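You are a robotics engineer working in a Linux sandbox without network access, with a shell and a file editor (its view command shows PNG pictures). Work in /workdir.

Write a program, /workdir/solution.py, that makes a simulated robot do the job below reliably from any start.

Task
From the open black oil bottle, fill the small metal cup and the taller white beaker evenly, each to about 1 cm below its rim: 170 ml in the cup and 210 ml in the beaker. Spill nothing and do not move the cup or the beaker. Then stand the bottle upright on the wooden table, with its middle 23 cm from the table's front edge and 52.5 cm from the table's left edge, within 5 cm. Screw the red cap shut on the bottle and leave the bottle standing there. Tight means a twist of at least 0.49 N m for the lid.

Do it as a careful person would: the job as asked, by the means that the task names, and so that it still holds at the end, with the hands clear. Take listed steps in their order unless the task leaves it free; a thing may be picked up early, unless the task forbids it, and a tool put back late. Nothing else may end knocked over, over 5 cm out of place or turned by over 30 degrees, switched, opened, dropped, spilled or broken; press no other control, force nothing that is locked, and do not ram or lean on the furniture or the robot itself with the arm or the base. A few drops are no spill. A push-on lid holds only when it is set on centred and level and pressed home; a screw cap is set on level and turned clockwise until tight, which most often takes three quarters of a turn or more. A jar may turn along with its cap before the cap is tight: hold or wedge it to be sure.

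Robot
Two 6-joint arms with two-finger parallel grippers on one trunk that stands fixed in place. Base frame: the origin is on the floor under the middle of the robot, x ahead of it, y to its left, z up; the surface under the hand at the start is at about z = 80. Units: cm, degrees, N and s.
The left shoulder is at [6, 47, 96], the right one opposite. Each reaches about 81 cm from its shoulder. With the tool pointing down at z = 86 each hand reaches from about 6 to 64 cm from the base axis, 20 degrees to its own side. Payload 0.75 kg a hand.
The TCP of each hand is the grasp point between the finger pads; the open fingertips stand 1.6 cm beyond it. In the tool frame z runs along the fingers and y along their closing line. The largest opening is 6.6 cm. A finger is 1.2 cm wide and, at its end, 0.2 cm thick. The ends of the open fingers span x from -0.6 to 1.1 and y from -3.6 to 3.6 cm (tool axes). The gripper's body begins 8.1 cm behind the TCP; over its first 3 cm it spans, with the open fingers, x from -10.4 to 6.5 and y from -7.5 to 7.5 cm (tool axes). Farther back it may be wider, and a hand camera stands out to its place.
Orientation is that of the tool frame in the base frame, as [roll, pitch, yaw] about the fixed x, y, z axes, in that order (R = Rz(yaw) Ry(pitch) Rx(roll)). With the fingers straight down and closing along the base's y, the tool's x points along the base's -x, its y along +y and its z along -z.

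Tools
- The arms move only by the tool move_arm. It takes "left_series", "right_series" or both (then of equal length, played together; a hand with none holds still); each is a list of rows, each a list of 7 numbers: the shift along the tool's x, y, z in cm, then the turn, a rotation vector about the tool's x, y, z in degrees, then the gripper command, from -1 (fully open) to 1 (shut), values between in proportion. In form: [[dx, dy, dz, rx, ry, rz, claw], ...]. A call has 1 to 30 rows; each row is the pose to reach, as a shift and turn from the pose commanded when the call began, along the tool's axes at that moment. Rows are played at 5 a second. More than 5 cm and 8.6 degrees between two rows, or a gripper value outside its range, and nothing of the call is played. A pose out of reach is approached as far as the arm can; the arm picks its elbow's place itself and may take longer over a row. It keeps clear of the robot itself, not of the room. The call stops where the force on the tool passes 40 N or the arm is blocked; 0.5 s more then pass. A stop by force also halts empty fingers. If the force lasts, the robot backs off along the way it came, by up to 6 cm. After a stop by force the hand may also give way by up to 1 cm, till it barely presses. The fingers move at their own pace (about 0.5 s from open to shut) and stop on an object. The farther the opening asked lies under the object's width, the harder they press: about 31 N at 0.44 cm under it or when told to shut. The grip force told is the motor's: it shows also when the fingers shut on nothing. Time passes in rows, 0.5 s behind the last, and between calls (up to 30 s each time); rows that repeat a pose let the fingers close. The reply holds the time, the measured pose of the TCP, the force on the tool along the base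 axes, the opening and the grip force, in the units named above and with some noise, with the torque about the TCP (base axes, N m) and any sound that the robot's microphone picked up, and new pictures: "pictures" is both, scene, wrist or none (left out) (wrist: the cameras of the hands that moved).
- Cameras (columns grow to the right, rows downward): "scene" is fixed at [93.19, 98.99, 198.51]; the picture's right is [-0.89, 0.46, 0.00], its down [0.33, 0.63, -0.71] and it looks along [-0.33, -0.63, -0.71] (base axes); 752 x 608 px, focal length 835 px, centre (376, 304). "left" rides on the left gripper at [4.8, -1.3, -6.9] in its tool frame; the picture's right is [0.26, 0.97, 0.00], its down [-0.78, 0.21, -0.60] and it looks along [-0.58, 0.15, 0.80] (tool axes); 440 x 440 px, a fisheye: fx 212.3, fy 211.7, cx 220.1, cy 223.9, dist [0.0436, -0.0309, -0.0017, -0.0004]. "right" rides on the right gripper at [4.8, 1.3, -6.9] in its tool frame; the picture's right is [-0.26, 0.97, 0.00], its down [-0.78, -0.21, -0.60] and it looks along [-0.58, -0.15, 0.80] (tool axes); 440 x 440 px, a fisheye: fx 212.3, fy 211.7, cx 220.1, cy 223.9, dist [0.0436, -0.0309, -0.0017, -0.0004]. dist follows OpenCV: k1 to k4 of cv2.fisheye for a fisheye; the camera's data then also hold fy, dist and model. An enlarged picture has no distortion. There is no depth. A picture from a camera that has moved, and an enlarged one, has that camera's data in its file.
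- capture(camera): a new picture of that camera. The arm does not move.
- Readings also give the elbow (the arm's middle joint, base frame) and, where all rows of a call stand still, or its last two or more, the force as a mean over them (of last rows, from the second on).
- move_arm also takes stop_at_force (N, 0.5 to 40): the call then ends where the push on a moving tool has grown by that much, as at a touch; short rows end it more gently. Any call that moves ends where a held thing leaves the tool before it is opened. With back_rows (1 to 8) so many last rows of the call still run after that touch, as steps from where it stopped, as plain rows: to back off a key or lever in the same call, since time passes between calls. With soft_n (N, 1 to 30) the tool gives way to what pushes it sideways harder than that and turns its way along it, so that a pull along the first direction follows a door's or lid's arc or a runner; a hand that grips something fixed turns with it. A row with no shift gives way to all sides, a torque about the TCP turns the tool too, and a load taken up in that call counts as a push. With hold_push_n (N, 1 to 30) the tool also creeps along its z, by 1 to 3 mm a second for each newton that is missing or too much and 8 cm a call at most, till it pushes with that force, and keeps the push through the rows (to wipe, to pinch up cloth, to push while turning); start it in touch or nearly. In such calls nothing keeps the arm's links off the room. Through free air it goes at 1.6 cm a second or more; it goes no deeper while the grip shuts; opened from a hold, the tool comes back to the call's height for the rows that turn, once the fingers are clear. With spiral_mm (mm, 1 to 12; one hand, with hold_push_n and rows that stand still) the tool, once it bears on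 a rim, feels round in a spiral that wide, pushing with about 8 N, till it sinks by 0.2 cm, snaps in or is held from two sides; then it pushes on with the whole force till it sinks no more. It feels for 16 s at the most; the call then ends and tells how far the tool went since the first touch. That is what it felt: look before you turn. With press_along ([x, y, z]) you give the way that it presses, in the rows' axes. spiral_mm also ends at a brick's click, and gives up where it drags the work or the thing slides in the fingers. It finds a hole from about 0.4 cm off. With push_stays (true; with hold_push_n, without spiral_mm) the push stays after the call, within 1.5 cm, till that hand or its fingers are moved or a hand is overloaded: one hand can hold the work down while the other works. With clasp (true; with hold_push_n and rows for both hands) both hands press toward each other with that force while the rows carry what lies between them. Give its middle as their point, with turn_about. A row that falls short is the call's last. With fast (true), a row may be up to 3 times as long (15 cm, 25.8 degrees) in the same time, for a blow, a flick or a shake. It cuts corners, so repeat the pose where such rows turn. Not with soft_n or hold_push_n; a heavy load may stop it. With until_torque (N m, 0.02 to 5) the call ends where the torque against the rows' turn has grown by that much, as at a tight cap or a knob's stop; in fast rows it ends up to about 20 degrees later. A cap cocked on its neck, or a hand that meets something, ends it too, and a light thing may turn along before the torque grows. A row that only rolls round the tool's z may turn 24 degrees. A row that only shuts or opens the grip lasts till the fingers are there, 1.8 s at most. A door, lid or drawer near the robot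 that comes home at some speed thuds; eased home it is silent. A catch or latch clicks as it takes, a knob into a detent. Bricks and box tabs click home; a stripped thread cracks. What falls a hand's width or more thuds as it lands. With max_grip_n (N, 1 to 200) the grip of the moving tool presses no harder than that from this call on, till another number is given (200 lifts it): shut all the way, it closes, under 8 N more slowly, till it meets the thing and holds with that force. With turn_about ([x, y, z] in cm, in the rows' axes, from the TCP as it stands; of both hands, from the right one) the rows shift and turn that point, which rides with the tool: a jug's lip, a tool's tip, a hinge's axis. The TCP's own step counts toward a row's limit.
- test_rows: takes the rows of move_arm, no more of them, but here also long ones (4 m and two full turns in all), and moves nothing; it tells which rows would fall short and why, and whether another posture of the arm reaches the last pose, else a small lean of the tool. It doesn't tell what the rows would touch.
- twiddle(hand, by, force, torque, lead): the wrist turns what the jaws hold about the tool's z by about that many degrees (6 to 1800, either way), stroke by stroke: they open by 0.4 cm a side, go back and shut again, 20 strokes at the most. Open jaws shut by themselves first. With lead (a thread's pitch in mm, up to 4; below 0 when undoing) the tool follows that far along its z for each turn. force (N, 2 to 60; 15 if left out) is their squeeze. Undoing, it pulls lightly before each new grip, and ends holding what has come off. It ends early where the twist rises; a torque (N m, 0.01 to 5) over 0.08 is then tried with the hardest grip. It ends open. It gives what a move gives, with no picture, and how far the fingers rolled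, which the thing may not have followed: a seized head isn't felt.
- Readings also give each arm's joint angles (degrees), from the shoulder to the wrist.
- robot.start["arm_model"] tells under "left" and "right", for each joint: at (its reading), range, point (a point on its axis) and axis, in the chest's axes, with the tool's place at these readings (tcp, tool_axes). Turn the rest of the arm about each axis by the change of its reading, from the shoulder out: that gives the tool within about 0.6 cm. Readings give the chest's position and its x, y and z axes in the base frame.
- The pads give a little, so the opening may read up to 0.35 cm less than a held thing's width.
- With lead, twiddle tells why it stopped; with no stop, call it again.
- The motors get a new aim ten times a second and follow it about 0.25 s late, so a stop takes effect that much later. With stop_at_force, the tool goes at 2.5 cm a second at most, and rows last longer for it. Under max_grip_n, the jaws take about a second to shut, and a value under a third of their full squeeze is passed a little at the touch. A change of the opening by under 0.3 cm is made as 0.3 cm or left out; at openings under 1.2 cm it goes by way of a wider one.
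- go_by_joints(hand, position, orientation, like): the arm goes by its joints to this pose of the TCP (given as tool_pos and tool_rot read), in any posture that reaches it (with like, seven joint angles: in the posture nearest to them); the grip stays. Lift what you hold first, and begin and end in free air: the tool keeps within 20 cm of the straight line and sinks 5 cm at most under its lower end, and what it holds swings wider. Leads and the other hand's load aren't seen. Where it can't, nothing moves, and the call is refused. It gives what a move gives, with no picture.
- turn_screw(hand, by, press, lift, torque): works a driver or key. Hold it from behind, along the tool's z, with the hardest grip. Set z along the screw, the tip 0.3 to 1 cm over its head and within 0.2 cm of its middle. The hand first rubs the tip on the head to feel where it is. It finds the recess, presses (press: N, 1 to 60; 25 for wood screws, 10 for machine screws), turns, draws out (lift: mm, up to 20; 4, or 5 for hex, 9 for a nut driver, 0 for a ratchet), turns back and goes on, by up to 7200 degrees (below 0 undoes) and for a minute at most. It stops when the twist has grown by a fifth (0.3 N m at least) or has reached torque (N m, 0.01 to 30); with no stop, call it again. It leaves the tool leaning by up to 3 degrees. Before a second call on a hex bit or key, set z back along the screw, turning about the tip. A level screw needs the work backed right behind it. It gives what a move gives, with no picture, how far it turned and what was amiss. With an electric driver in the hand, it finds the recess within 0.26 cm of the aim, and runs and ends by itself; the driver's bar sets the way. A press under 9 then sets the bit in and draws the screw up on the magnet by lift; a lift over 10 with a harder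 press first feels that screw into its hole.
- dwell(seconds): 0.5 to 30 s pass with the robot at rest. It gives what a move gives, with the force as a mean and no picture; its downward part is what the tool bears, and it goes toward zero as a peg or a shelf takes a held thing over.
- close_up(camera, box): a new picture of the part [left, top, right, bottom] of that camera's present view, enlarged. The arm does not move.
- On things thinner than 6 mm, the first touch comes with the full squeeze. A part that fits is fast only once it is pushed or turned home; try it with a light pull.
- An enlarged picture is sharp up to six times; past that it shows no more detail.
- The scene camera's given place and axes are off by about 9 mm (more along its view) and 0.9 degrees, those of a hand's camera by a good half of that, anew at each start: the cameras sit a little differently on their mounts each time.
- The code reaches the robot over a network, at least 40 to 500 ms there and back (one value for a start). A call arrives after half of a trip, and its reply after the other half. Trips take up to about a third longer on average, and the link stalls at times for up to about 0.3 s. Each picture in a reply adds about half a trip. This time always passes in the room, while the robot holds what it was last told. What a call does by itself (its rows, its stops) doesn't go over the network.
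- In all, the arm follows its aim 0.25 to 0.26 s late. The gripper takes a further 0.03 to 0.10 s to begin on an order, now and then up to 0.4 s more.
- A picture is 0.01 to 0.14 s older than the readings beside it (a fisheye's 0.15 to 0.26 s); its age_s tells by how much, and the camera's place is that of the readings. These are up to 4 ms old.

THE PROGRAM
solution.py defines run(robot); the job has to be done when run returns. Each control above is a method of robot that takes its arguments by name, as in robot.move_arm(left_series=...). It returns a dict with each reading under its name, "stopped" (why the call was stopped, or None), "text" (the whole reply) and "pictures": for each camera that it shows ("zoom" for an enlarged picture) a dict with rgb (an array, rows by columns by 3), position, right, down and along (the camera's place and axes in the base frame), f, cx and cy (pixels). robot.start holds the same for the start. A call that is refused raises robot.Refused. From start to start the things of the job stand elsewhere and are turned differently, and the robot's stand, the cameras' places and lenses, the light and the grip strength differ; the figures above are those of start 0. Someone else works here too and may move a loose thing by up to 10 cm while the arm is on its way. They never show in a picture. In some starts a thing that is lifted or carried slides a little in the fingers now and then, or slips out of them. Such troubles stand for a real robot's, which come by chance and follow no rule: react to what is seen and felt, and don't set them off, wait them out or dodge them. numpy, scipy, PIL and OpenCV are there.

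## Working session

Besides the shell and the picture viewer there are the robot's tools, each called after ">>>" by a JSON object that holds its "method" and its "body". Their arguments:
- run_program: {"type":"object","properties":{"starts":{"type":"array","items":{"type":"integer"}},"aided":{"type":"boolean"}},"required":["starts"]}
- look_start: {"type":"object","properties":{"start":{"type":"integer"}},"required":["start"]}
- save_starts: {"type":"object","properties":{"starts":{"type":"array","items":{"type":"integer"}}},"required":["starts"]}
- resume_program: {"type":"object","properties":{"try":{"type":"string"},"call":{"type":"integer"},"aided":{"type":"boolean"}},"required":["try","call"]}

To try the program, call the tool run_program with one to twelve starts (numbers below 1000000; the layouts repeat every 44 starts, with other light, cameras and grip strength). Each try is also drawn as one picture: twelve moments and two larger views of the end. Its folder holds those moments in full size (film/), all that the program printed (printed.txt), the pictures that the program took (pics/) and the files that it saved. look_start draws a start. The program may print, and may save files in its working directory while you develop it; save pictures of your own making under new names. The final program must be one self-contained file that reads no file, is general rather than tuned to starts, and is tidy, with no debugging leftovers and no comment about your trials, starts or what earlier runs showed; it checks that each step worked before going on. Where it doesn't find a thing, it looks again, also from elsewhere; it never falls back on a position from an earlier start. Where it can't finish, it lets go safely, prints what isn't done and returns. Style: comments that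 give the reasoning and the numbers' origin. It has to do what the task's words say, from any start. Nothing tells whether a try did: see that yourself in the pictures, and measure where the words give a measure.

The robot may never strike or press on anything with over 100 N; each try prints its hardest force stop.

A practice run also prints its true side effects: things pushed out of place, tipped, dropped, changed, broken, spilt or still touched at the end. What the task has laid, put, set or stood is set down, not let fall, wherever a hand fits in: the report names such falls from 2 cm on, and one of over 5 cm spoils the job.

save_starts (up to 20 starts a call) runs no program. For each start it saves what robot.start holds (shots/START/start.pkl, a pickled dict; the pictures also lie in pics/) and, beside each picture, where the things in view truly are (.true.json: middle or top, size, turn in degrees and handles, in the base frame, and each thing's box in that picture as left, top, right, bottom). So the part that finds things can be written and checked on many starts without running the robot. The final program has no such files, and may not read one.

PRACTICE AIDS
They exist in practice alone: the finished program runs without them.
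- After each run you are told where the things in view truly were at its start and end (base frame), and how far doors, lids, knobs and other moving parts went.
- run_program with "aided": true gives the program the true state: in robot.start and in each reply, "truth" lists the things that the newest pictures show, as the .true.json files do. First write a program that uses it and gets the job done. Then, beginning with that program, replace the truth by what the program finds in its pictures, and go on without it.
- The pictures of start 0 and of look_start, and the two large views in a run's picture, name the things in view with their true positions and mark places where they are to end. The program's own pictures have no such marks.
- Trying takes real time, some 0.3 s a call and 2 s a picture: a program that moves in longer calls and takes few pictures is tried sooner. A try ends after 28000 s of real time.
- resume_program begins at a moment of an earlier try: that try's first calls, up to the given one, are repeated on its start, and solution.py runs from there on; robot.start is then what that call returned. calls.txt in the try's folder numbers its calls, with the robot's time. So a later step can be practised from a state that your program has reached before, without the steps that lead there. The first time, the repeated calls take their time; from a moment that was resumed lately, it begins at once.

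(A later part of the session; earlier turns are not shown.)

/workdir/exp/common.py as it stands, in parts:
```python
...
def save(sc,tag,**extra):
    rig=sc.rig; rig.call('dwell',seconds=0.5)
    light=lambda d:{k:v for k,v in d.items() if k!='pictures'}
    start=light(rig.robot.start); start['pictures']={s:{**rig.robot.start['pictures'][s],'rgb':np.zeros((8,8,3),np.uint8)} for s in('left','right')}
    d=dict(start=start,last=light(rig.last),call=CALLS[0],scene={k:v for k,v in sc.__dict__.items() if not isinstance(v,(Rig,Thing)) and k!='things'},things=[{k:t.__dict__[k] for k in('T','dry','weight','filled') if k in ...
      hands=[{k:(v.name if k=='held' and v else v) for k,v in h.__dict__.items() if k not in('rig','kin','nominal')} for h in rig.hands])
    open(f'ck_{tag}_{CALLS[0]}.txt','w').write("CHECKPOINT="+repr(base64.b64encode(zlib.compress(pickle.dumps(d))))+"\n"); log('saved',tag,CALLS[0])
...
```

```bash
cd /workdir && cat src/l_work.py
```

```text
# ---------------------------------------------------------------------------------------------
# Going, looking, taking and setting down
# ---------------------------------------------------------------------------------------------

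def attempt(step, *arguments, tries=8):
    """Does a step, anew after each setback. A step plans from whatever state it finds."""
    for _ in range(tries):
        try:
            return step(*arguments)
        except Setback as setback:
            why = setback
            log('SETBACK', step.__name__, why)  #DBG
    raise Unfinished(str(why))


def watch(scene, view=None):
    if moved := scene.update(view):
        raise Setback(f"the {moved[0].name} is not where it was")


def go_along(hand, path, **options):
    stopped = hand.go(path, **options)
    check_hold(hand)
    if stopped:
        raise Setback(f"the {hand.side} arm stopped: {stopped}")
    if gap(hand.pose, hand.kin.chain(path[-1])[2])[0] > 4.0:
        raise Setback(f"the {hand.side} arm doesn't get where it should go")


def travel(scene, hand, postures):
    """Goes to the first of the postures to which there is a way, and returns its number. Things
    may be moved meanwhile, so it looks after each leg, and legs are short near the things."""
    space = Space(scene, hand, hand.opening, hand.held and (hand.held, hand.grasp))
    if way := space.way_up(hand.joints):    # a lost thing may stand right beside the hand
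        log('rise', len(way))  #DBG
        hand.synchronise()
        go_along(hand, way, speed=8.0)
    for number, goal in enumerate(postures):
        if way := space.route(hand.joints, goal):
            break
    else:
        raise Setback(f"the {hand.side} arm finds no way")
    log('travel', hand.side, number, len(way), goal.round())  #DBG
    hand.touching = False
    while way:
        hand.synchronise()
        tools = np.array([hand.kin.chain(q)[2][:3, 3] for q in [hand.joints] + way])
        length = np.cumsum(np.linalg.norm(np.diff(tools, axis=0), axis=1))
        near = np.array([space.nearest_thing(q) for q in way]) < 10.0
        n = max(1, int(np.argmax(np.append((length > 14.0) & near, True))))
        go_along(hand, way[:n])
        way = way[n:]
        watch(scene)
    return number


def park(scene, hand):
    """Takes a hand, with what it holds, to its own side, where it hides least from the scene camera."""
    space, options = Space(scene, hand, hand.opening, hand.held and (hand.held, hand.grasp)), []
    sights = np.array([apply(t.T, t.shape.middle) for t in scene.standing()] + [scene.goal + 20.0 * UP]
                      + list(apply(scene.table, grid([-22, 0, 20], [-35, -20, -5, 10], 3.0)).reshape(-1, 3)))
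    for outward in (-20.0, 5.0, 30.0):
        az = outward * np.sign(hand.kin.shoulder[1])
        R = tool_axes(az, 70.0)
        if hand.held:
            R = rot_z(az - azimuth(hand.pose[:3, 2])) @ hand.pose[:3, :3]
        T = pose(R, hand.kin.shoulder + 27.0 * heading(az) + 40.0 * UP + hand.kin.hand * R[:, 2])
        for (q,), _ in space.paths([T], 2.0):
            seen = in_sight(scene.camera[:3, 3], sights, space.balls(q))
            options.append((seen - abs(outward - 5.0) / 500 - effort(hand.joints, q) / 5000, q))
    postures = [q for _, q in sorted(options, key=lambda o: -o[0])]
    if not postures or effort(hand.joints, postures[0]) > 10.0:
        travel(scene, hand, postures)


def lookouts(scene, hand, target, other=None):
    """(grade, posture) from which a hand's camera has a point in view beyond the fingers."""
    space, found = Space(scene, hand, other=other), []
    for pitch, distance in ((75, 30), (60, 22), (60, 34), (45, 28), (45, 42), (36, 36), (36, 50), (45, 54)):
        for skew in (0, -20, 20, -40, 40, -70, 70):
            R = tool_axes(azimuth(target - hand.kin.shoulder) + skew, pitch)
            found += [(grade - effort(hand.joints, q) / 500 - max(0, distance - 34) / 50, q)
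                      for (q,), grade in space.paths([pose(R, target - distance * R[:, 2])], 4.0)]
    return sorted(found, key=lambda f: -f[0])


def look_at(scene, hand, target):
    """Takes a hand to where it sees a point, and calibrates it there. Returns whether it could."""
    postures = [q for _, q in lookouts(scene, hand, target)[:4]]
    if postures:
        travel(scene, hand, postures)
    return bool(postures) and scene.fix(hand)


def locate(scene, needed):
    """Sees to it that the places of the needed things are known: by the scene camera, then with
    the arms out of its way, then by the hands' cameras from several sides."""
    def lost():
        return [t for t in needed if t.T is None]

    scene.update()
    hands = [h for h in scene.rig.hands[::-1] if not h.touching]
    for hand in hands:
        if lost():
            park(scene, hand)
    spots = apply(scene.table, [[-18, 5, 0], [-15, -25, 0], [10, -20, 0], [8, 8, 0]])
    for hand in hands:
        if lost() and not hand.held:
            for spot in spots:
                if lost() and look_at(scene, hand, spot):
                    scene.update(scene.view(hand))
            park(scene, hand)
    if lost():
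        raise Unfinished(f"the {lost()[0].name} is not to be seen standing on the table")


def survey(scene):
    """Finds the table and the things, and calibrates the arms."""
    rig = scene.rig
    for hand in rig.hands:
        hand.synchronise((0.0, 4.0, 8.0))
        any(scene.fit_mount(hand) for _ in range(3))
    if not scene.find_table():      # the arms may hide it: draw them up and back
        for hand in rig.hands:
            hand.jump(np.array([0.0, -35.0, 100.0, 0.0, 90.0, 0.0]))
        if not scene.find_table():
            raise Unfinished("the table is not to be seen")
    scene.update()
    for hand in rig.hands:
        spots = (scene.goal + [0, y, 0] for y in (0.0, -15.0, 15.0))
        if not scene.fix(hand) and not any(attempt(look_at, scene, hand, spot) for spot in spots):
            raise Unfinished(f"the {hand.side} hand's camera doesn't make out the table")


def sight(scene, hand, thing):
    """Where a standing thing is by the hand's own camera, which is what counts for that hand."""
    scene.fix(hand)
    view = scene.view(hand)
    if thing.round:
        view = scene.close_view(view, thing, thing.T, 0.6)
    else:
        scene.hide_things(view, thing, thing.T)
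    T, seen = scene.fit(view, thing, thing.T, 0.5, 2.5)
    log('sight', thing.name, round(seen.match, 2), round(seen.shown, 2), (T - thing.T)[:2, 3].round(2), round(gap(T, thing.T)[1], 1))  #DBG
    if seen.match < 0.5 or seen.shown < 0.25 or gap(T, thing.T)[0] > 1.5:
        thing.T = None
        raise Setback(f"the {hand.side} hand doesn't see the {thing.name} where it was")
    return T


def lift_height(hand, q):
    """How high to lift a thing off the table. What the shoulder can't lift is only eased, and slides."""
    return np.interp(hand.kin.burden(q, hand.load) - EASY_BURDEN, [0.0, 0.08], [2.0, 0.5])


def take(scene, hand, thing, ways, lift=True):
    """Takes a standing thing by the first of the ways (grade, grasp, postures) that can be reached,
    and lifts it a little."""
    if hand.claw != OPEN:
        hand.grip(OPEN, 2)
    grasp = ways[travel(scene, hand, [path[-1] for _, _, path in ways])][1]
    T = sight(scene, hand, thing)
    at, entry = T @ grasp.tool, T[:3, :3] @ grasp.entry
    hand.settle(shifted(at, -0.8 * entry))
    watch(scene)
    stopped = hand.move(at, speed=5.0) or hand.settle(at, 0.2)
    st(hand, 'at', thing)  #DBG
    if not stopped:
        hand.grip(SHUT, 4)
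    st(hand, 'shut', thing)  #DBG
    if stopped or abs(hand.opening - grasp.width) > 0.45:
        release(hand, entry)
        thing.T = None
        raise Setback(f"the fingers did not close well on the {thing.name}")
    # Closing centres the thing between the pads and squares it to them; the rest stays as it was.
    off = inverse(hand.pose) @ at
    hand.hold(thing, pose(rot_y(vec_of(off[:3, :3])[1]), off[:3, 3] * [1, 0, 1]) @ inverse(grasp.tool))
    if lift:
        height = lift_height(hand, hand.joints)
        for _ in range(5):      # near its limit the shoulder lifts slowly, and its effort may stop the arm
            hand.move(shifted(at, height * UP), speed=3.0)
            if hand.pose[2, 3] > at[2, 3] + height - 0.7:
                break
    st(hand, 'lifted', thing)  #DBG
    check_hold(hand)


def check_hold(hand):
    if hand.held and hand.opening < hand.width - 0.6:
        thing = hand.let_go()
        thing.T = None
        raise Setback(f"the {thing.name} slipped out of the fingers")


def check_grasp(scene, hand):
    """Looks how the held thing lies in the fingers now."""
    check_hold(hand)
    T = hand.pose @ hand.grasp
    view = scene.rig.zoom(scene.view(), hand.held.corners(T), 0.15)
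    scene.hide_arms(view, apply(T, hand.held.shape.middle), loads=False)
    scene.hide_things(view, hand.held, T)
    scene.track(hand, view)
    log('track', DBG['track'])  #DBG


def release(hand, entry=None):
    """Opens the hand and draws it back, the way it came in or else along its fingers."""
    hand.touching = True
    here = hand.pose
    hand.let_go()
    entry = 9.0 * here[:3, 2] - UP if entry is None else entry
    out = hand.kin.follow(hand.joints, line(here, shifted(here, -entry), 1.0))
    out = out or hand.kin.follow(hand.joints, line(here, shifted(here, 5.0 * UP), 1.0))
    if out:
        hand.drive(out, speed=5.0)
    hand.touching = False


def set_down(hand, T):
    """Stands the held thing at T, from a little above it, and opens the hand."""
    thing, above = hand.held, shifted(T @ inverse(hand.grasp), 1.2 * UP)
    hand.move(above, speed=5.0)
    hand.settle(above, 0.3)
    check_hold(hand)
    sunk = hand.lower(above, 4.0, 0.9)
    st(hand, f'down {sunk:.2f}', thing)  #DBG
    if sunk > 3.8:
        hand.touching = False
        raise Setback(f"the {thing.name} doesn't meet the table")
    hand.let_go()
    thing.T = T


def put_down(scene, hand, near):
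    """Stands what a hand holds on the free spot of the table that is nearest to a point."""
    thing = hand.held
    space = Space(scene, hand, hand.opening, (thing, hand.grasp))
    spots = apply(scene.table, grid(np.arange(-22, 23, 5.5), np.arange(-44, 45, 5.5), 0.0)).reshape(-1, 3)
    for place in sorted([near, *spots], key=lambda p: np.linalg.norm(p - near)):
        options = [(grade - effort(hand.joints, path[0]) / 1000, T, path[0])
                   for T in (pose(rot_z(yaw), place) for yaw in range(0, 360, 20))
                   for path, grade in space.paths([shifted(T, h * UP) @ inverse(hand.grasp) for h in (8, 3)], 2.0)]
        if options := sorted((o for o in options if o[0] > 0.3), key=lambda o: -o[0])[:4]:
            T = options[travel(scene, hand, [q for _, _, q in options])][1]
            if thing is scene.bottle:
                check_grasp(scene, hand)
            set_down(hand, T)
            release(hand)
            return
    raise Unfinished(f"there is no free spot for the {thing.name}")


def shift_bottle(scene, grade, hand, grasp, path, B):
    """Takes the bottle by a grasp and sets it at the pose B."""
    bottle = scene.bottle
    log('handover', round(grade, 2), hand.side, grasp.hold, B[:2, 3], azimuth(B[:3, 0]))  #DBG
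    park(scene, scene.rig.other(hand))
    take(scene, hand, bottle, [(grade, grasp, path)])
    for _ in range(6):      # at full reach the joints' friction can pass for a touch and stop the arm
        tools = [shifted(T, (TABLE_Z - T[2, 3]) * UP) @ inverse(hand.grasp)
                 for T in line(hand.pose @ hand.grasp, B, 1.0, 2.0)]
        low = hand.kin.follow(hand.joints, tools) or []
        carry = hand.kin.follow(hand.joints, [shifted(T, lift_height(hand, q) * UP) for T, q in zip(tools, low)])
        if not carry or not hand.drive(carry, speed=6.0, spin=20.0):
            break
    st(hand, 'carried', bottle)  #DBG
    check_grasp(scene, hand)
    here = hand.pose @ hand.grasp
    B = pose(rot_z(azimuth(here[:3, 0])), [*here[:2, 3], TABLE_Z])
    set_down(hand, B)
    release(hand, B[:3, :3] @ grasp.entry)
    if hand is scene.rig.left:
        park(scene, hand)


def hold_bottle(scene, vessels):
    """Gets the bottle into the right hand, by a hold that serves for these vessels and for standing it."""
    left, hand, bottle = scene.rig.left, scene.rig.right, scene.bottle
    for carrier in scene.rig.hands:
        check_hold(carrier)
        if carrier.held is bottle:
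            slid, swung = gap(inverse(carrier.taken), inverse(carrier.grasp))
            if carrier is left or abs(carrier.width - BODY_WIDTH) > 0.45 or slid > 2.5 or swung > 15.0:
                put_down(scene, carrier, bottle.place)
    for shifts in range(4):
        if hand.held:
            return
        locate(scene, [bottle, scene.cup, scene.beaker])
        grades = {hold: hold_grade(scene, hold, vessels) for hold in BODY_HOLDS}
        holds = [hold for hold in BODY_HOLDS if grades[hold] > max(-2.0, max(grades.values()) - 0.2)]
        if not holds:
            raise Unfinished("the right arm can't reach to pour or to stand the bottle")
        ways = sorted(reachable(scene, hand, bottle, bottle.T, body_grasps(holds), NOBODY),
                      key=lambda way: -grades[way[1].hold] - 0.5 * way[0])
        overloads = [hand.kin.burden(path[0], bottle.weight) - EASY_BURDEN for _, _, path in ways]
        easy = [way for way, over in zip(ways, overloads) if way[0] > 0.2 and over < 0.0]
        ways = easy or [way for way, over in zip(ways, overloads) if over < 0.03]
        log('holds', {k: round(v, 2) for k, v in grades.items()}, len(easy), [(round(w[0], 2), w[1].hold) for w in ways], np.round(overloads, 2))  #DBG
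        if not (easy or ways and shifts > 1):
            locate(scene, [thing for thing in scene.things if thing is not left.held])
            if options := handovers(scene, holds):
                shift_bottle(scene, *options[0])
                continue
        if ways:
            park(scene, left)
            take(scene, hand, bottle, ways[:4])
    if not hand.held:
        raise Unfinished("the right hand finds no way to take the bottle")
```

View /workdir/runs/040_start551/film.png

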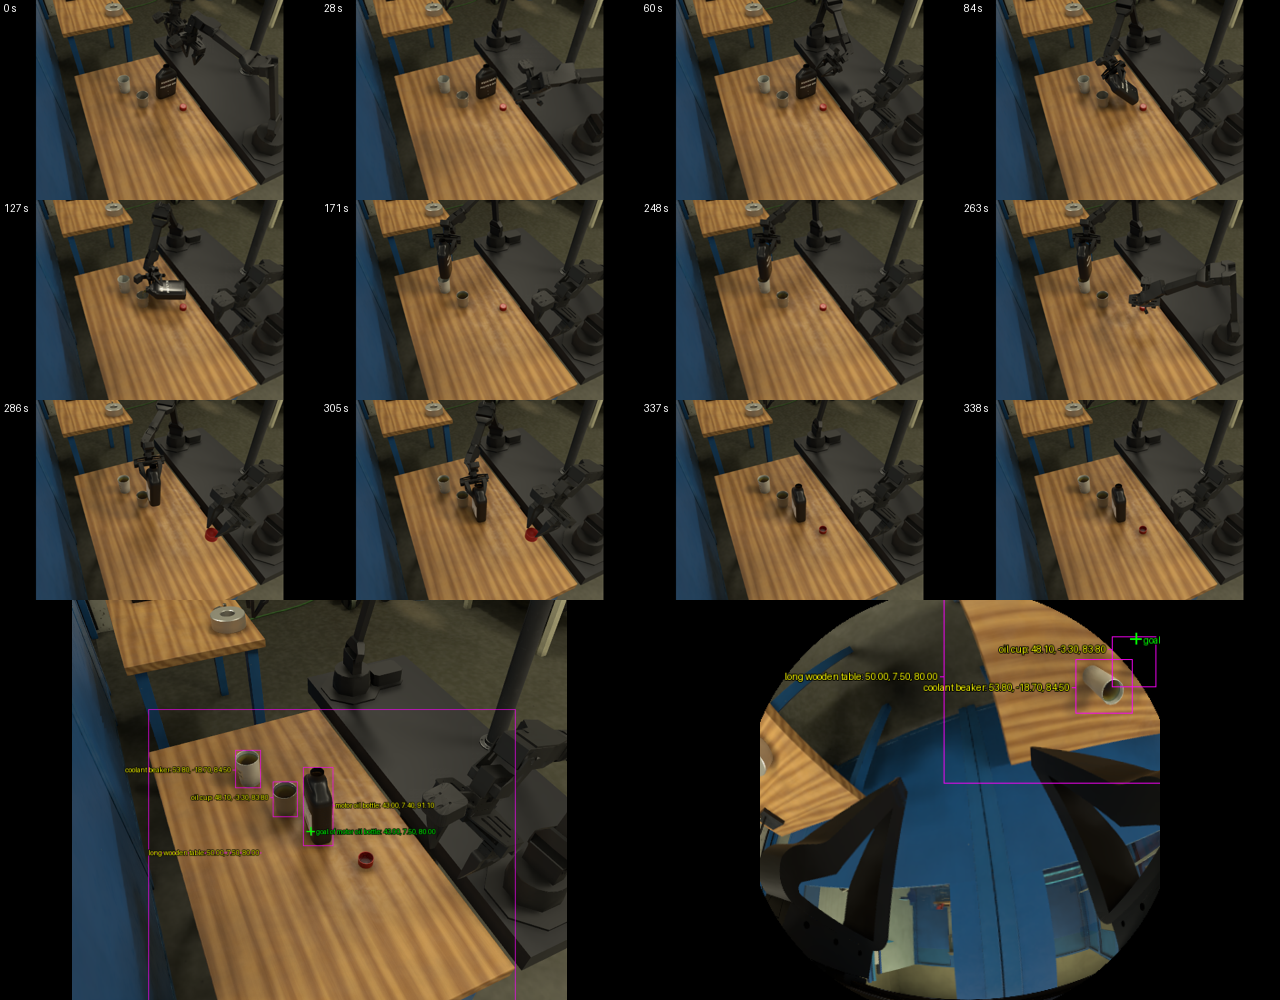

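```bash
cd /workdir && tail -22 runs/040_start551/log.txt | cut -c1-220; tail -22 runs/040_start551/calls.txt | cut -c1-160; ls runs/040_start551/pics | tail -24; cat exp/common.py; cat src/d_shape.py src/e_fit.py
```

```text
[210 249] travel left 0 18 [  39.   19.  106.   42.   57. -106.]
[218 260] sight cap 1.0 1.0 [ 0.06 -0.03] 0.0
[221 267] at l tcp [28.26  8.86 82.4 ] op 6.59 0.1 [29.0, 8.7, 81.1] 90.0 0 False 
[222 268] shut l tcp [28.28  8.89 82.36] op 3.84 29.1 [29.1, 8.7, 81.1] 90.0 0 False 
[223 271] lifted l tcp [28.23  9.01 84.18] op 3.84 29.1 [29.0, 8.8, 83.0] 90.0 0 True 
[223 271] travel left 0 20 [ -5. -14.  86.   0.  73.   0.]
[226 280] travel right 0 11 [  45.   29.   77. -103.  -36.   91.]
[232 288] stand [0. 0. 0.] 82.5
[236 291] track 0.76 0.74 [ 0.5 -0.4  0.5  1.7]
[241 301] down 0.54 r tcp [41.59  6.5  94.44] op 5.71 29.1 [42.7, 7.2, 91.3] -97.0 2 True 
[244 304] regrip r tcp [41.6  6.5 94.5] op 5.71 28.5 [42.8, 7.5, 91.2] -97.0 1 False 
[246 304] stood 0.78 0.75 [-0.4  -0.09] 2.3
[247 306] saved stood 247
[247 306] stroke 13 55.18740253236629
[247 306] travel left 0 23 [ 51.  14.  75. -13.  57.  23.]
[248 311]    TEXT move_arm stopped in row 18 (left hand): the held thing left the tool; the commanded pose is now the measured one ['heard: thud']
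[251 314] SETBACK close_bottle the cap slipped out of the fingers
[254 314] UNFINISHED the left hand can't both take the cap and screw it on
[254 314] travel left 0 17 [ -5. -14.  86.   0.  88.   0.]
[259 327] travel right 0 27 [ -5. -14.  86.   0.  88.   0.]
[268 337] MEASURE cup depth 1.10 V 162 (match 0.97 seen 1.00) beaker depth 1.07 V 216 (match 0.98 seen 0.98)
[268 337] END ["the left hand can't both take the cap and screw it on; the job ended there", 'the cap is not seen on the bottle']
247 306.1 s dwell
248 310.8 s move_arm
249 311.6 s go_by_joints
250 312.4 s move_arm
251 313.8 s move_arm
252 313.9 s capture
253 314.3 s close_up
254 314.5 s capture
255 320.0 s move_arm
256 320.1 s capture
257 321.0 s move_arm
258 322.2 s move_arm
259 326.7 s move_arm
260 330.5 s move_arm
261 331.8 s go_by_joints
262 337.2 s move_arm
263 337.3 s capture
264 337.5 s capture
265 337.7 s capture
266 337.9 s close_up
267 338.2 s capture
268 338.4 s close_up
271_scene.json
271_scene.png
272_zoom.json
272_zoom.png
278_scene.json
278_scene.png
279_zoom.json
279_zoom.png
280_scene.json
280_scene.png
282_scene.json
282_scene.png
290_scene.json
290_scene.png
291_scene.json
291_scene.png
292_scene.json
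292_scene.png
293_zoom.json
293_zoom.png
294_scene.json
294_scene.png
295_zoom.json
295_zoom.png
import pickle,time,base64,zlib
LOG=open('log.txt','w')
np.set_printoptions(suppress=True, linewidth=200, legacy='1.25')
DBG={}
NAMES={'bottle':'bottle','cup':'cup','beaker':'beaker','cap':'lid'}
def log(*a):
    rig=DBG.get('rig')
    print(f"[{CALLS[0]} {rig.last['time'] if rig else 0:.0f}]",*a,file=LOG,flush=True)
def truth(rig, name):
    return rig.__dict__.get('known', {}).get(name)
def tpos(rig, name):
    t = truth(rig, name)
    return None if t is None else np.array(t.get('centre', t.get('top')))
def frame_off(sc):
    tt=truth(sc.rig,'table')
    return sc.table[:3,3]-tt['top'] if tt and sc.table is not None else np.zeros(3)
def st(h,tag,thing=None):
    rig=h.rig
    b=truth(rig,NAMES[thing.name]) if thing else {}
    log(tag,h.side[0],'tcp',h.pose[:3,3].round(2),'op',h.opening,h.reading('grasp_force'),*[v for k,v in (b or {}).items() if k not in('name','size','box','foot_top_z')], rig.last['stopped'] or '')
def report(sc):
    rig=sc.rig; off=frame_off(sc); log('off',off.round(2),'cam',sc.camera[:3,3].round(),[h.errors.round(1) for h in rig.hands])
    for t in sc.things:
        p=tpos(rig,NAMES[t.name])
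        log(t.name,None if t.T is None else t.place[:2].round(2),None if p is None or t.T is None else (t.place-off-p)[:2].round(2), '' if t.round or t.T is None or p is None else round(wrap(azimuth(t.T[:3,0])-truth(rig,'bottle')['yaw'],180),1))
def lip_error(sc,pour):
    h=sc.rig.right; lip=apply(h.pose@h.grasp,[0,1.55*pour.side,NECK_TOP]); b=truth(sc.rig,'bottle')
    return f"{(rot_z(-pour.way)@(lip-pour.top)).round(1)} {b and b.get('tilt')}"
WALLS=open('walls.pkl','wb')
def dump(*a):
    pickle.dump((CALLS[0],)+tuple(x.astype(np.float16) if isinstance(x,np.ndarray) and x.dtype==np.float32 else x for x in a),WALLS);WALLS.flush()
CALLS=[0]
_call=Rig.call
def _counted(self,name,**a):
    r=_call(self,name,**a); CALLS[0]+=1
    known=self.__dict__.setdefault('known',{})
    for t in r.get('truth') or []:
        for n in ('bottle','cup','beaker','lid','wooden table'):
            if n in t['name'] and t['name'].split()[-1]==n.split()[-1]:
                n=n.split()[-1]; old=known.get(n); known[n]=t
                sc=DBG.get('scene'); held=[NAMES[h.held.name] for h in self.hands if h.held]
                if old and 'centre' in t and n not in held and not old.get('held') and np.linalg.norm(np.subtract(t['centre'],old['centre']))>0.6: log('   TRUTH moved',n,old['centre'],t['centre'],t.get('yaw'),t.get('tilt'),[h.pose[:3,3].round() for h in self.hands])
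                t['held']=n in held
    extra=[x for x in r['text'].split('\n') if x and 'joints allow' not in x and 'stops so far' not in x and x!=r.get('stopped') and not x.startswith(('left_','right_','time','chest','left joints','truth','picture','Picture'))] if name not in('capture','close_up') else []
    if extra or r.get('stopped'): log('   TEXT',name,r.get('stopped'),[e[:200] for e in extra])
    return r
Rig.call=_counted
def dbg_begin(sc):
    DBG['rig']=sc.rig;DBG['scene']=sc
def save(sc,tag,**extra):
    rig=sc.rig; rig.call('dwell',seconds=0.5)
    light=lambda d:{k:v for k,v in d.items() if k!='pictures'}
    start=light(rig.robot.start); start['pictures']={s:{**rig.robot.start['pictures'][s],'rgb':np.zeros((8,8,3),np.uint8)} for s in('left','right')}
    d=dict(start=start,last=light(rig.last),call=CALLS[0],scene={k:v for k,v in sc.__dict__.items() if not isinstance(v,(Rig,Thing)) and k!='things'},things=[{k:t.__dict__[k] for k in('T','dry','weight','filled') if k in t.__dict__} for t in sc.things],extra=extra,known=rig.__dict__.get('known',{}),
      hands=[{k:(v.name if k=='held' and v else v) for k,v in h.__dict__.items() if k not in('rig','kin','nominal')} for h in rig.hands])
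    open(f'ck_{tag}_{CALLS[0]}.txt','w').write("CHECKPOINT="+repr(base64.b64encode(zlib.compress(pickle.dumps(d))))+"\n"); log('saved',tag,CALLS[0])
def restore(robot):
    d=pickle.loads(zlib.decompress(base64.b64decode(CHECKPOINT)))
    class Old: start=d['start']
    rig=Rig(Old); rig.last=d['last']; rig.known=d['known']; CALLS[0]=d['call']
    class Proxy:
        start=d['start']
        def __getattr__(s,n): return getattr(robot,n)
    rig.robot=Proxy(); sc=Scene(rig); sc.__dict__.update(d['scene'])
    for t,T in zip(sc.things,d['things']): t.__dict__.update(T)
    for h,s in zip(rig.hands,d['hands']):
        h.__dict__.update(s); h.kin=h.nominal.moved(h.errors[:6],h.errors[6:]); h.held=getattr(sc,s['held']) if s['held'] else None
    dbg_begin(sc)
    return sc

def measure(sc):
    out=[]
    for v in (sc.cup,sc.beaker):
        view=sc.close_view(sc.view(),v,v.T)
        cam=Node(view.T,(0,0,0,0.15,0.15,0.15)); s=Sight(view,cam,v.shape,Node(v.T),0.03); search([s],[cam],2,(9,5,5,3,3,2),300); refine([s],[cam])
        z,c,seen=far_wall(view,v); dump('wall',v.name,'scene',z,c,seen); l=oil_level(z,c,seen,v.dry.get('scene',0.8))
        out.append(f'{v.name} depth {v.shape.height-l:.2f} V {v.volume(l):.0f} (match {s.match:.2f} seen {seen[10:60].mean():.2f})')
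    log('MEASURE',*out); print(*out)

MOVES=open('moves.txt','w')
def trace(h,part):
    q=h.read_joints; c=h.nominal.follow(q,part[-1:])
    print(CALLS[0],h.side[0],len(part),'q',q.round(1),'cmd-q',c and (c[0]-q).round(1),'F',h.reading('wrist_force'),'M',h.reading('torque'),'op',h.opening,'STOP' if h.rig.last['stopped'] else '',file=MOVES,flush=True)
# ---------------------------------------------------------------------------------------------
# Shapes, and how their outlines are found in a picture
# ---------------------------------------------------------------------------------------------

GREY = np.array([[1, 1, 1]]) / 3.0
COLOUR = np.array([[1 / 3, 1 / 3, 1 / 3], [0.9, 0.0, -0.9]])
WOOD = np.array([[-1.0, 0.0, 1.0]])             # grows from the orange table to anything else
REDNESS = np.array([[-0.55, 1.0, -0.15]])       # grows from the red cap to anything else


def box_ring(z, a, b, r, n=10):
    """Rectangle of half sides a and b with corners of radius r, at height z."""
    t = np.linspace(0.0, np.pi / 2, n)
    quarter = np.stack([a - r + r * np.cos(t), b - r + r * np.sin(t), np.full(n, z)], 1)
    return np.concatenate([quarter, quarter[::-1] * [-1, 1, 1], quarter * [-1, -1, 1],
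                           quarter[::-1] * [1, -1, 1]])


def circle(z, r, n=72):
    t = np.linspace(0.0, 2 * np.pi, n, endpoint=False)
    return np.stack([r * np.cos(t), r * np.sin(t), np.full(n, z)], 1)


class Shape:
    """A solid through level rings, origin under its middle. channels are the colour mixes in
    which its edge shows; with one mix only, that must grow from the inside to the outside."""

    def __init__(self, rings, channels, rim=None):
        self.rings, self.channels, self.rim = rings, channels, rim
        self.points = np.concatenate(rings)
        self.low, self.high = self.points.min(0), self.points.max(0)
        self.middle = (self.low + self.high) / 2
        self.height = self.high[2]

    def outline(self, eye, count=150):
        """Points of the outline as seen from eye (own frame) and the outward direction at each."""
        ahead = unit(self.middle - eye)
        side = unit(np.cross(ahead, [0.02, 0.01, 1.0]))
        axes = np.array([side, np.cross(ahead, side), ahead]).T

        def flat(p):
            q = (p - eye) @ axes
            return q[:, :2] / np.maximum(q[:, 2:], 0.3)

        every = flat(self.points)
        corner, scale = every.min(0), 380.0 / np.ptp(every, axis=0).max()
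        mask = np.zeros((400, 400), np.uint8)
        points, outward, probes = [], [], []
        spacing = cv2.arcLength(cv2.convexHull(every.astype(np.float32)), True) / count
        for lower, upper in zip(self.rings, self.rings[1:]):
            p = np.concatenate([lower, upper])
            p = p[cv2.convexHull(flat(p).astype(np.float32), returnPoints=False)[:, 0]]
            uv = flat(p)
            cv2.fillConvexPoly(mask, np.int32(((uv - corner) * scale + 10) * 16), 1, shift=4)
            along = np.roll(p, -1, 0) - p
            length = np.linalg.norm(np.roll(uv, -1, 0) - uv, axis=1)
            ends = np.cumsum(length)
            s = np.arange(spacing / 2, ends[-1], spacing)
            k = np.searchsorted(ends, s)
            on = p[k] + along[k] * (1 - (ends[k] - s) / length[k])[:, None]
            out = unit(np.cross(along[k], on - eye))
            out *= np.sign(((on - p.mean(0)) * out).sum(1))[:, None]
            probe = flat(on) * scale + 2.2 * unit(flat(on + 0.01 * out) - flat(on))
            points.append(on), outward.append(out), probes.append(probe - corner * scale + 10)
        points, outward = np.concatenate(points), np.concatenate(outward)
        u, v = np.clip(np.rint(np.concatenate(probes)).astype(int), 0, 399).T
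        free = mask[v, u] == 0
        points, outward = points[free], outward[free]
        if self.rim and eye[2] > self.height + 0.2 * np.linalg.norm(eye[:2]):
            # The inner edge of a rim lies inside the outline but shows as well.
            if self.high[0] - self.rim < 0.15:      # so thin that its outer edge is not told apart
                low = points[:, 2] < self.height - 1e-6
                points, outward = points[low], outward[low]
            ring = circle(self.height, self.rim, count // 2)
            out = unit(np.cross(np.cross(UP, ring), ring - eye))
            out *= np.sign((out[:, :2] * ring[:, :2]).sum(1))[:, None]
            points, outward = np.concatenate([points, ring]), np.concatenate([outward, out])
        return points, outward


class Segments:
    """Straight edges, each (from, to, a point on its inner side); used like a Shape."""

    def __init__(self, edges, channels):
        self.edges, self.channels = np.array(edges, float), channels
        self.middle = np.zeros(3)

    def visible(self, eye):
        return self.edges

    def outline(self, eye, count=150):
        edges = self.visible(eye)
        lengths = np.linalg.norm(edges[:, 1] - edges[:, 0], axis=1)
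        points, outward = [], []
        for (a, b, inner), share in zip(edges, lengths / lengths.sum()):
            on = a + np.linspace(0.06, 0.94, max(5, round(count * share)))[:, None] * (b - a)
            out = unit(np.cross(b - a, on - eye))
            points.append(on), outward.append(out * np.sign(((on - inner) * out).sum(1))[:, None])
        return np.concatenate(points), np.concatenate(outward)


class Slab(Segments):
    """A table top, origin in the middle of its upper face."""

    def __init__(self, depth, width, thickness, channels):
        self.thickness = thickness
        c = [np.array([x * depth / 2, y * width / 2, 0.0]) for x, y in ((1, 1), (-1, 1), (-1, -1), (1, -1))]
        super().__init__([(c[i], c[(i + 1) % 4], np.zeros(3)) for i in range(4)], channels)

    def visible(self, eye):
        # Where the eye is beyond a side, that side shows, and the outline is its lower edge.
        edges = self.edges.copy()
        for edge in edges:
            middle = (edge[0] + edge[1]) / 2
            if (eye - middle) @ middle > 0:
                edge[:2, 2] = -self.thickness
        return edges


def sample(image, uv):
    uv = uv.astype(np.float32)
    flat = uv.reshape(-1, uv.shape[-2], 2)
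    out = cv2.remap(image, flat[..., 0], flat[..., 1], cv2.INTER_LINEAR, borderMode=cv2.BORDER_REPLICATE)
    return out.reshape(uv.shape[:-1] + image.shape[2:])


def edge_profiles(view, uv, normal, reach, channels, blur=1.0):
    """Edge strength at whole pixel steps from -reach to reach along each normal."""
    pad = int(3 * blur) + 1
    steps = np.arange(-reach - pad, reach + pad + 1.0)
    across = np.stack([-normal[:, 1], normal[:, 0]], 1)
    grid = uv[:, None] + steps[None, :, None] * normal[:, None]
    strip = sum(sample(view.pixels, grid + k * blur * across[:, None]) for k in (-2, -1, 0, 1, 2)) / 5
    slope = ndimage.gaussian_filter1d(strip @ channels.T, blur, axis=1, order=1)[:, pad:-pad]
    strength = np.maximum(slope[..., 0], 0) if len(channels) == 1 else np.linalg.norm(slope, axis=2)
    return strength * blur * view.usable(grid[:, pad:-pad])


def find_edges(view, shape, T, reach, count=150):
    """For a shape at pose T: its outline's points in view (own frame), the edge found near each in
    the picture (NaN for none), the outline's normal there, and the share of it that is in view."""
    points, outward = shape.outline(apply(inverse(T), view.T[:3, 3]), count)
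    uv = view.project(apply(T, points))
    normal = unit(view.project(apply(T, points + 0.01 * outward)) - uv)
    seen = view.usable(uv)
    if seen.sum() < 8:
        return points[:0], uv[:0], normal[:0], 0.0
    points, uv, normal = points[seen], uv[seen], normal[seen]
    reach = int(math.ceil(reach)) + 1
    strength = edge_profiles(view, uv, normal, reach, shape.channels)
    # Of the local peaks take the strongest, with a leaning toward the expected place.
    inner = strength[:, 1:-1]
    peak = (inner >= strength[:, :-2]) & (inner > strength[:, 2:]) & (inner > view.grain)
    offsets = np.arange(-reach + 1.0, reach)
    k = np.argmax(peak * np.sqrt(inner) * np.exp(-0.7 * (offsets / reach) ** 2), 1)
    rows = np.arange(len(k))
    a, b, c = (strength[rows, k + i] for i in range(3))
    shift = offsets[k] + 0.5 * (a - c) / np.minimum(a - 2 * b + c, -1e-6)
    return points, uv + np.where(peak[rows, k], shift, np.nan)[:, None] * normal, normal, seen.mean()


# ---------------------------------------------------------------------------------------------
# Fitting poses of cameras and things to the edges in pictures
# ---------------------------------------------------------------------------------------------

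class Node:
    """A pose to be fitted. spread holds how far it may be off at first (one sigma): three shifts
    and three turns about the pivot, along axes (the base's by default). Zero keeps it fixed."""

    def __init__(self, T, spread=(0.0,) * 6, pivot=(0.0, 0.0, 0.0), axes=None):
        self.prior, self.spread = T.copy(), np.array(spread, float)
        self.pivot = apply(T, pivot)
        self.axes = np.eye(3) if axes is None else axes
        self.x = np.zeros(6)            # the offset from the prior, in sigmas

    @property
    def T(self):
        d = self.x * self.spread
        return shifted(turned(self.prior, self.axes @ d[3:], self.pivot), self.axes @ d[:3])

    def motion(self, points):
        """How base-frame points that ride on this pose move with x: (points, 3, 6)."""
        arm = points - self.pivot - self.axes @ (self.x * self.spread)[:3]
        turn = np.radians(np.cross(self.axes.T[None], arm[:, None])).transpose(0, 2, 1)
        return np.concatenate([np.broadcast_to(self.axes, turn.shape), turn], 2) * self.spread


class Sight:
    """One shape in one picture. After a fit, match is the share of its outline in view that lies
    on an edge, and shown the share that is in view."""

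    def __init__(self, view, camera, shape, thing, slack=0.03, count=150):
        self.view, self.camera, self.shape, self.thing = view, camera, shape, thing
        self.slack, self.count = slack, count       # slack: how true the shape is, cm
        self.match = self.shown = 0.0

    def slopes(self, points, nodes):
        """Pixels of the points (own frame), and how they move with the nodes' x."""
        self.view.T = self.camera.T
        world = apply(self.thing.T, points)
        uv = self.view.project(world)
        lens = np.stack([self.view.project(world + 0.01 * e) - uv for e in np.eye(3)], 2) / 0.01
        J = np.zeros((len(uv), 2, 6 * len(nodes)))
        for i, node in enumerate(nodes):
            sign = (node is self.thing) - (node is self.camera)
            if sign:
                J[:, :, 6 * i:6 * i + 6] = sign * lens @ node.motion(world)
        return uv, J, np.linalg.norm(lens, axis=2).mean(1)

    def outline(self, count):
        self.view.T = self.camera.T
        T = self.thing.T
        points, outward = self.shape.outline(apply(inverse(T), self.view.T[:3, 3]), count)
        uv = self.view.project(apply(T, points))
        return points, unit(self.view.project(apply(T, points + 0.01 * outward)) - uv)


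BINS = 16


def edge_maps(view, channels, shrink, spread):
    """For each of 16 edge directions, a map of 0 to 1 of such edges within spread pixels."""
    key = (channels.tobytes(), shrink)
    if key not in view.maps:
        small = cv2.resize(view.pixels, None, fx=1 / shrink, fy=1 / shrink, interpolation=cv2.INTER_AREA)
        small = cv2.GaussianBlur(small, (0, 0), 0.8) @ channels.T.astype(np.float32)
        gy, gx = np.gradient(small, axis=(0, 1))
        total = (gx * gx + gy * gy).sum(2) + 1e-3
        hidden = cv2.resize(view.hidden, small.shape[1::-1], interpolation=cv2.INTER_NEAREST) > 0
        maps = []
        for a in np.arange(BINS) * 2 * math.pi / BINS:
            g = gx * math.cos(a) + gy * math.sin(a)
            g = (np.maximum(g, 0) ** 2 if len(channels) == 1 else g * g).sum(2)
            m = g / (g + 25.0) * (g / total) ** 2       # half at 5 grey levels a pixel
            m[hidden] = 0.25
            maps.append(m)
        view.maps[key] = {0: np.array(maps)}
    levels = view.maps[key]
    if spread not in levels:
        disc = cv2.getStructuringElement(cv2.MORPH_ELLIPSE, (spread | 1, spread | 1))
        levels[spread] = np.array([cv2.GaussianBlur(cv2.dilate(m, disc), (0, 0), 0.5 * spread)
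                                   for m in levels[0]])
    return levels[spread]


def edge_score(view, channels, uv, normal, shrink, spread):
    """Mean of the edge maps at outlines uv (..., points, 2) with those normals."""
    maps = edge_maps(view, channels, shrink, spread)
    k = np.rint(np.arctan2(normal[..., 1], normal[..., 0]) * BINS / (2 * math.pi)).astype(int) % BINS
    u, v = (np.floor((uv[..., i] + 0.5) / shrink).astype(int) for i in (0, 1))
    h, w = maps.shape[1:]
    inside = (u >= 0) & (u < w) & (v >= 0) & (v < h)
    return np.where(inside, maps[k, np.clip(v, 0, h - 1), np.clip(u, 0, w - 1)], 0.25).mean(-1)


def search(sights, nodes, shrink=1, spreads=(9, 9, 5, 5, 3, 3, 2, 2), tries=1500):
    """Coarse fit: draws poses from the priors and narrows in on those whose outlines meet edges."""
    rng = np.random.default_rng(0)
    free = np.concatenate([n.spread > 0 for n in nodes])
    mean, cov = np.concatenate([n.x for n in nodes]), np.diag(free * 1.3)
    for spread in spreads:
        here = np.concatenate([n.x for n in nodes])
        x = mean + rng.multivariate_normal(np.zeros(len(mean)), cov, tries, method="eigh") * free
        score = -0.002 * (x * x).sum(1)
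        for s in sights:
            points, normal = s.outline(s.count // 2)
            uv, J, _ = s.slopes(points, nodes)
            moved = uv + ((x - here) @ J.reshape(-1, len(here)).T).reshape(tries, -1, 2)
            score += edge_score(s.view, s.shape.channels, moved, normal, shrink, spread)
        best = x[np.argsort(-score)[:tries // 25]]
        mean, cov = best[:len(best) // 2].mean(0), 1.5 * np.cov(best.T)
        for i, node in enumerate(nodes):
            node.x = mean[6 * i:6 * i + 6].copy()


def refine(sights, nodes, reaches=(4.0, 2.5, 1.5, 1.0)):
    """Fine fit by robust least squares. A reach counts in tolerances: 1 px plus the shape's slack.
    Returns the covariance of the nodes' x."""
    for reach in reaches:
        rows, misses, scales, weights = [], [], [], []
        for s in sights:
            s.view.T = s.camera.T
            ppcm = s.view.f[0] / np.linalg.norm(apply(s.thing.T, s.shape.middle) - s.view.T[:3, 3])
            points, edge, normal, s.shown = find_edges(
                s.view, s.shape, s.thing.T, 1.5 * reach * (1.0 + s.slack * ppcm), s.count)
            found = np.isfinite(edge[:, 0])
            s.match = 0.0
            if found.sum() < 6:
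                continue
            uv, J, scale = s.slopes(points[found], nodes)
            tolerance = 1.0 + s.slack * scale
            miss = ((edge[found] - uv) * normal[found]).sum(1) / tolerance
            s.match = (np.abs(miss) < 1.0).sum() / len(found)
            rows.append(np.einsum("ni,nij->nj", normal[found], J) / tolerance[:, None])
            misses.append(miss), scales.append(np.full(len(miss), 0.5 * reach))
            # Neighbours on an outline share their errors: it counts as some 25 points of 0.5 tolerance.
            weights.append(np.full(len(miss), 100.0 / s.count))
        here = np.concatenate([n.x for n in nodes])
        H = np.eye(len(here))
        if not rows:
            break
        J, miss, scale, weight = map(np.concatenate, (rows, misses, scales, weights))
        step = np.zeros(len(here))
        for _ in range(6):
            w = weight / (1 + ((miss - J @ step) / scale) ** 2) ** 2
            H = J.T @ (J * w[:, None]) + np.eye(len(here))
            step = np.linalg.solve(H, J.T @ (w * miss) - here)
        for i, node in enumerate(nodes):
            node.x = node.x + step[6 * i:6 * i + 6]
    for s in sights:
        s.view.T = s.camera.T
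    return np.linalg.inv(H)
```

```bash
cd /workdir && ls runs/040_start551/pics | grep zoom.png | tail -6; cat dev/mont.py; python3 -c "
from PIL import Image
import glob
fs=['runs/040_start551/pics/279_zoom.png']+sorted(glob.glob('runs/040_start551/pics/00*_zoom.png')+glob.glob('runs/040_start551/pics/01*_zoom.png'))[:5]
print(fs)
ims=[Image.open(f).resize((376,304)) for f in fs]
m=Image.new('RGB',(376*3,608))
for i,im in enumerate(ims): m.paste(im,(376*(i%3),304*(i//3)))
m.save('m.png')"; cat runs/040_start551/pics/279_zoom.json | head -c 1200
```

```text
243_zoom.png
262_zoom.png
272_zoom.png
279_zoom.png
293_zoom.png
295_zoom.png
import sys
from PIL import Image, ImageDraw
def mont(files,out,cols,w,h,labels=None):
    rows=(len(files)+cols-1)//cols
    M=Image.new('RGB',(cols*w,rows*h))
    for k,f in enumerate(files):
        im=(Image.open(f) if isinstance(f,str) else Image.fromarray(f)).convert('RGB').resize((w,h),Image.LANCZOS)
        ImageDraw.Draw(im).text((3,3),str(labels[k] if labels else k),fill=(255,255,0))
        M.paste(im,((k%cols)*w,(k//cols)*h))
    M.save(out)
['runs/040_start551/pics/279_zoom.png', 'runs/040_start551/pics/007_zoom.png', 'runs/040_start551/pics/008_zoom.png', 'runs/040_start551/pics/009_zoom.png']
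{"position": [74.65, 83.12, 175.35], "right": [-0.9115, 0.4114, 0.0], "down": [0.2931, 0.6494, -0.7017], "along": [-0.2887, -0.6395, -0.7125], "f": 4211.0, "cx": -48.0, "cy": -222.2, "age_s": 0.059}
```

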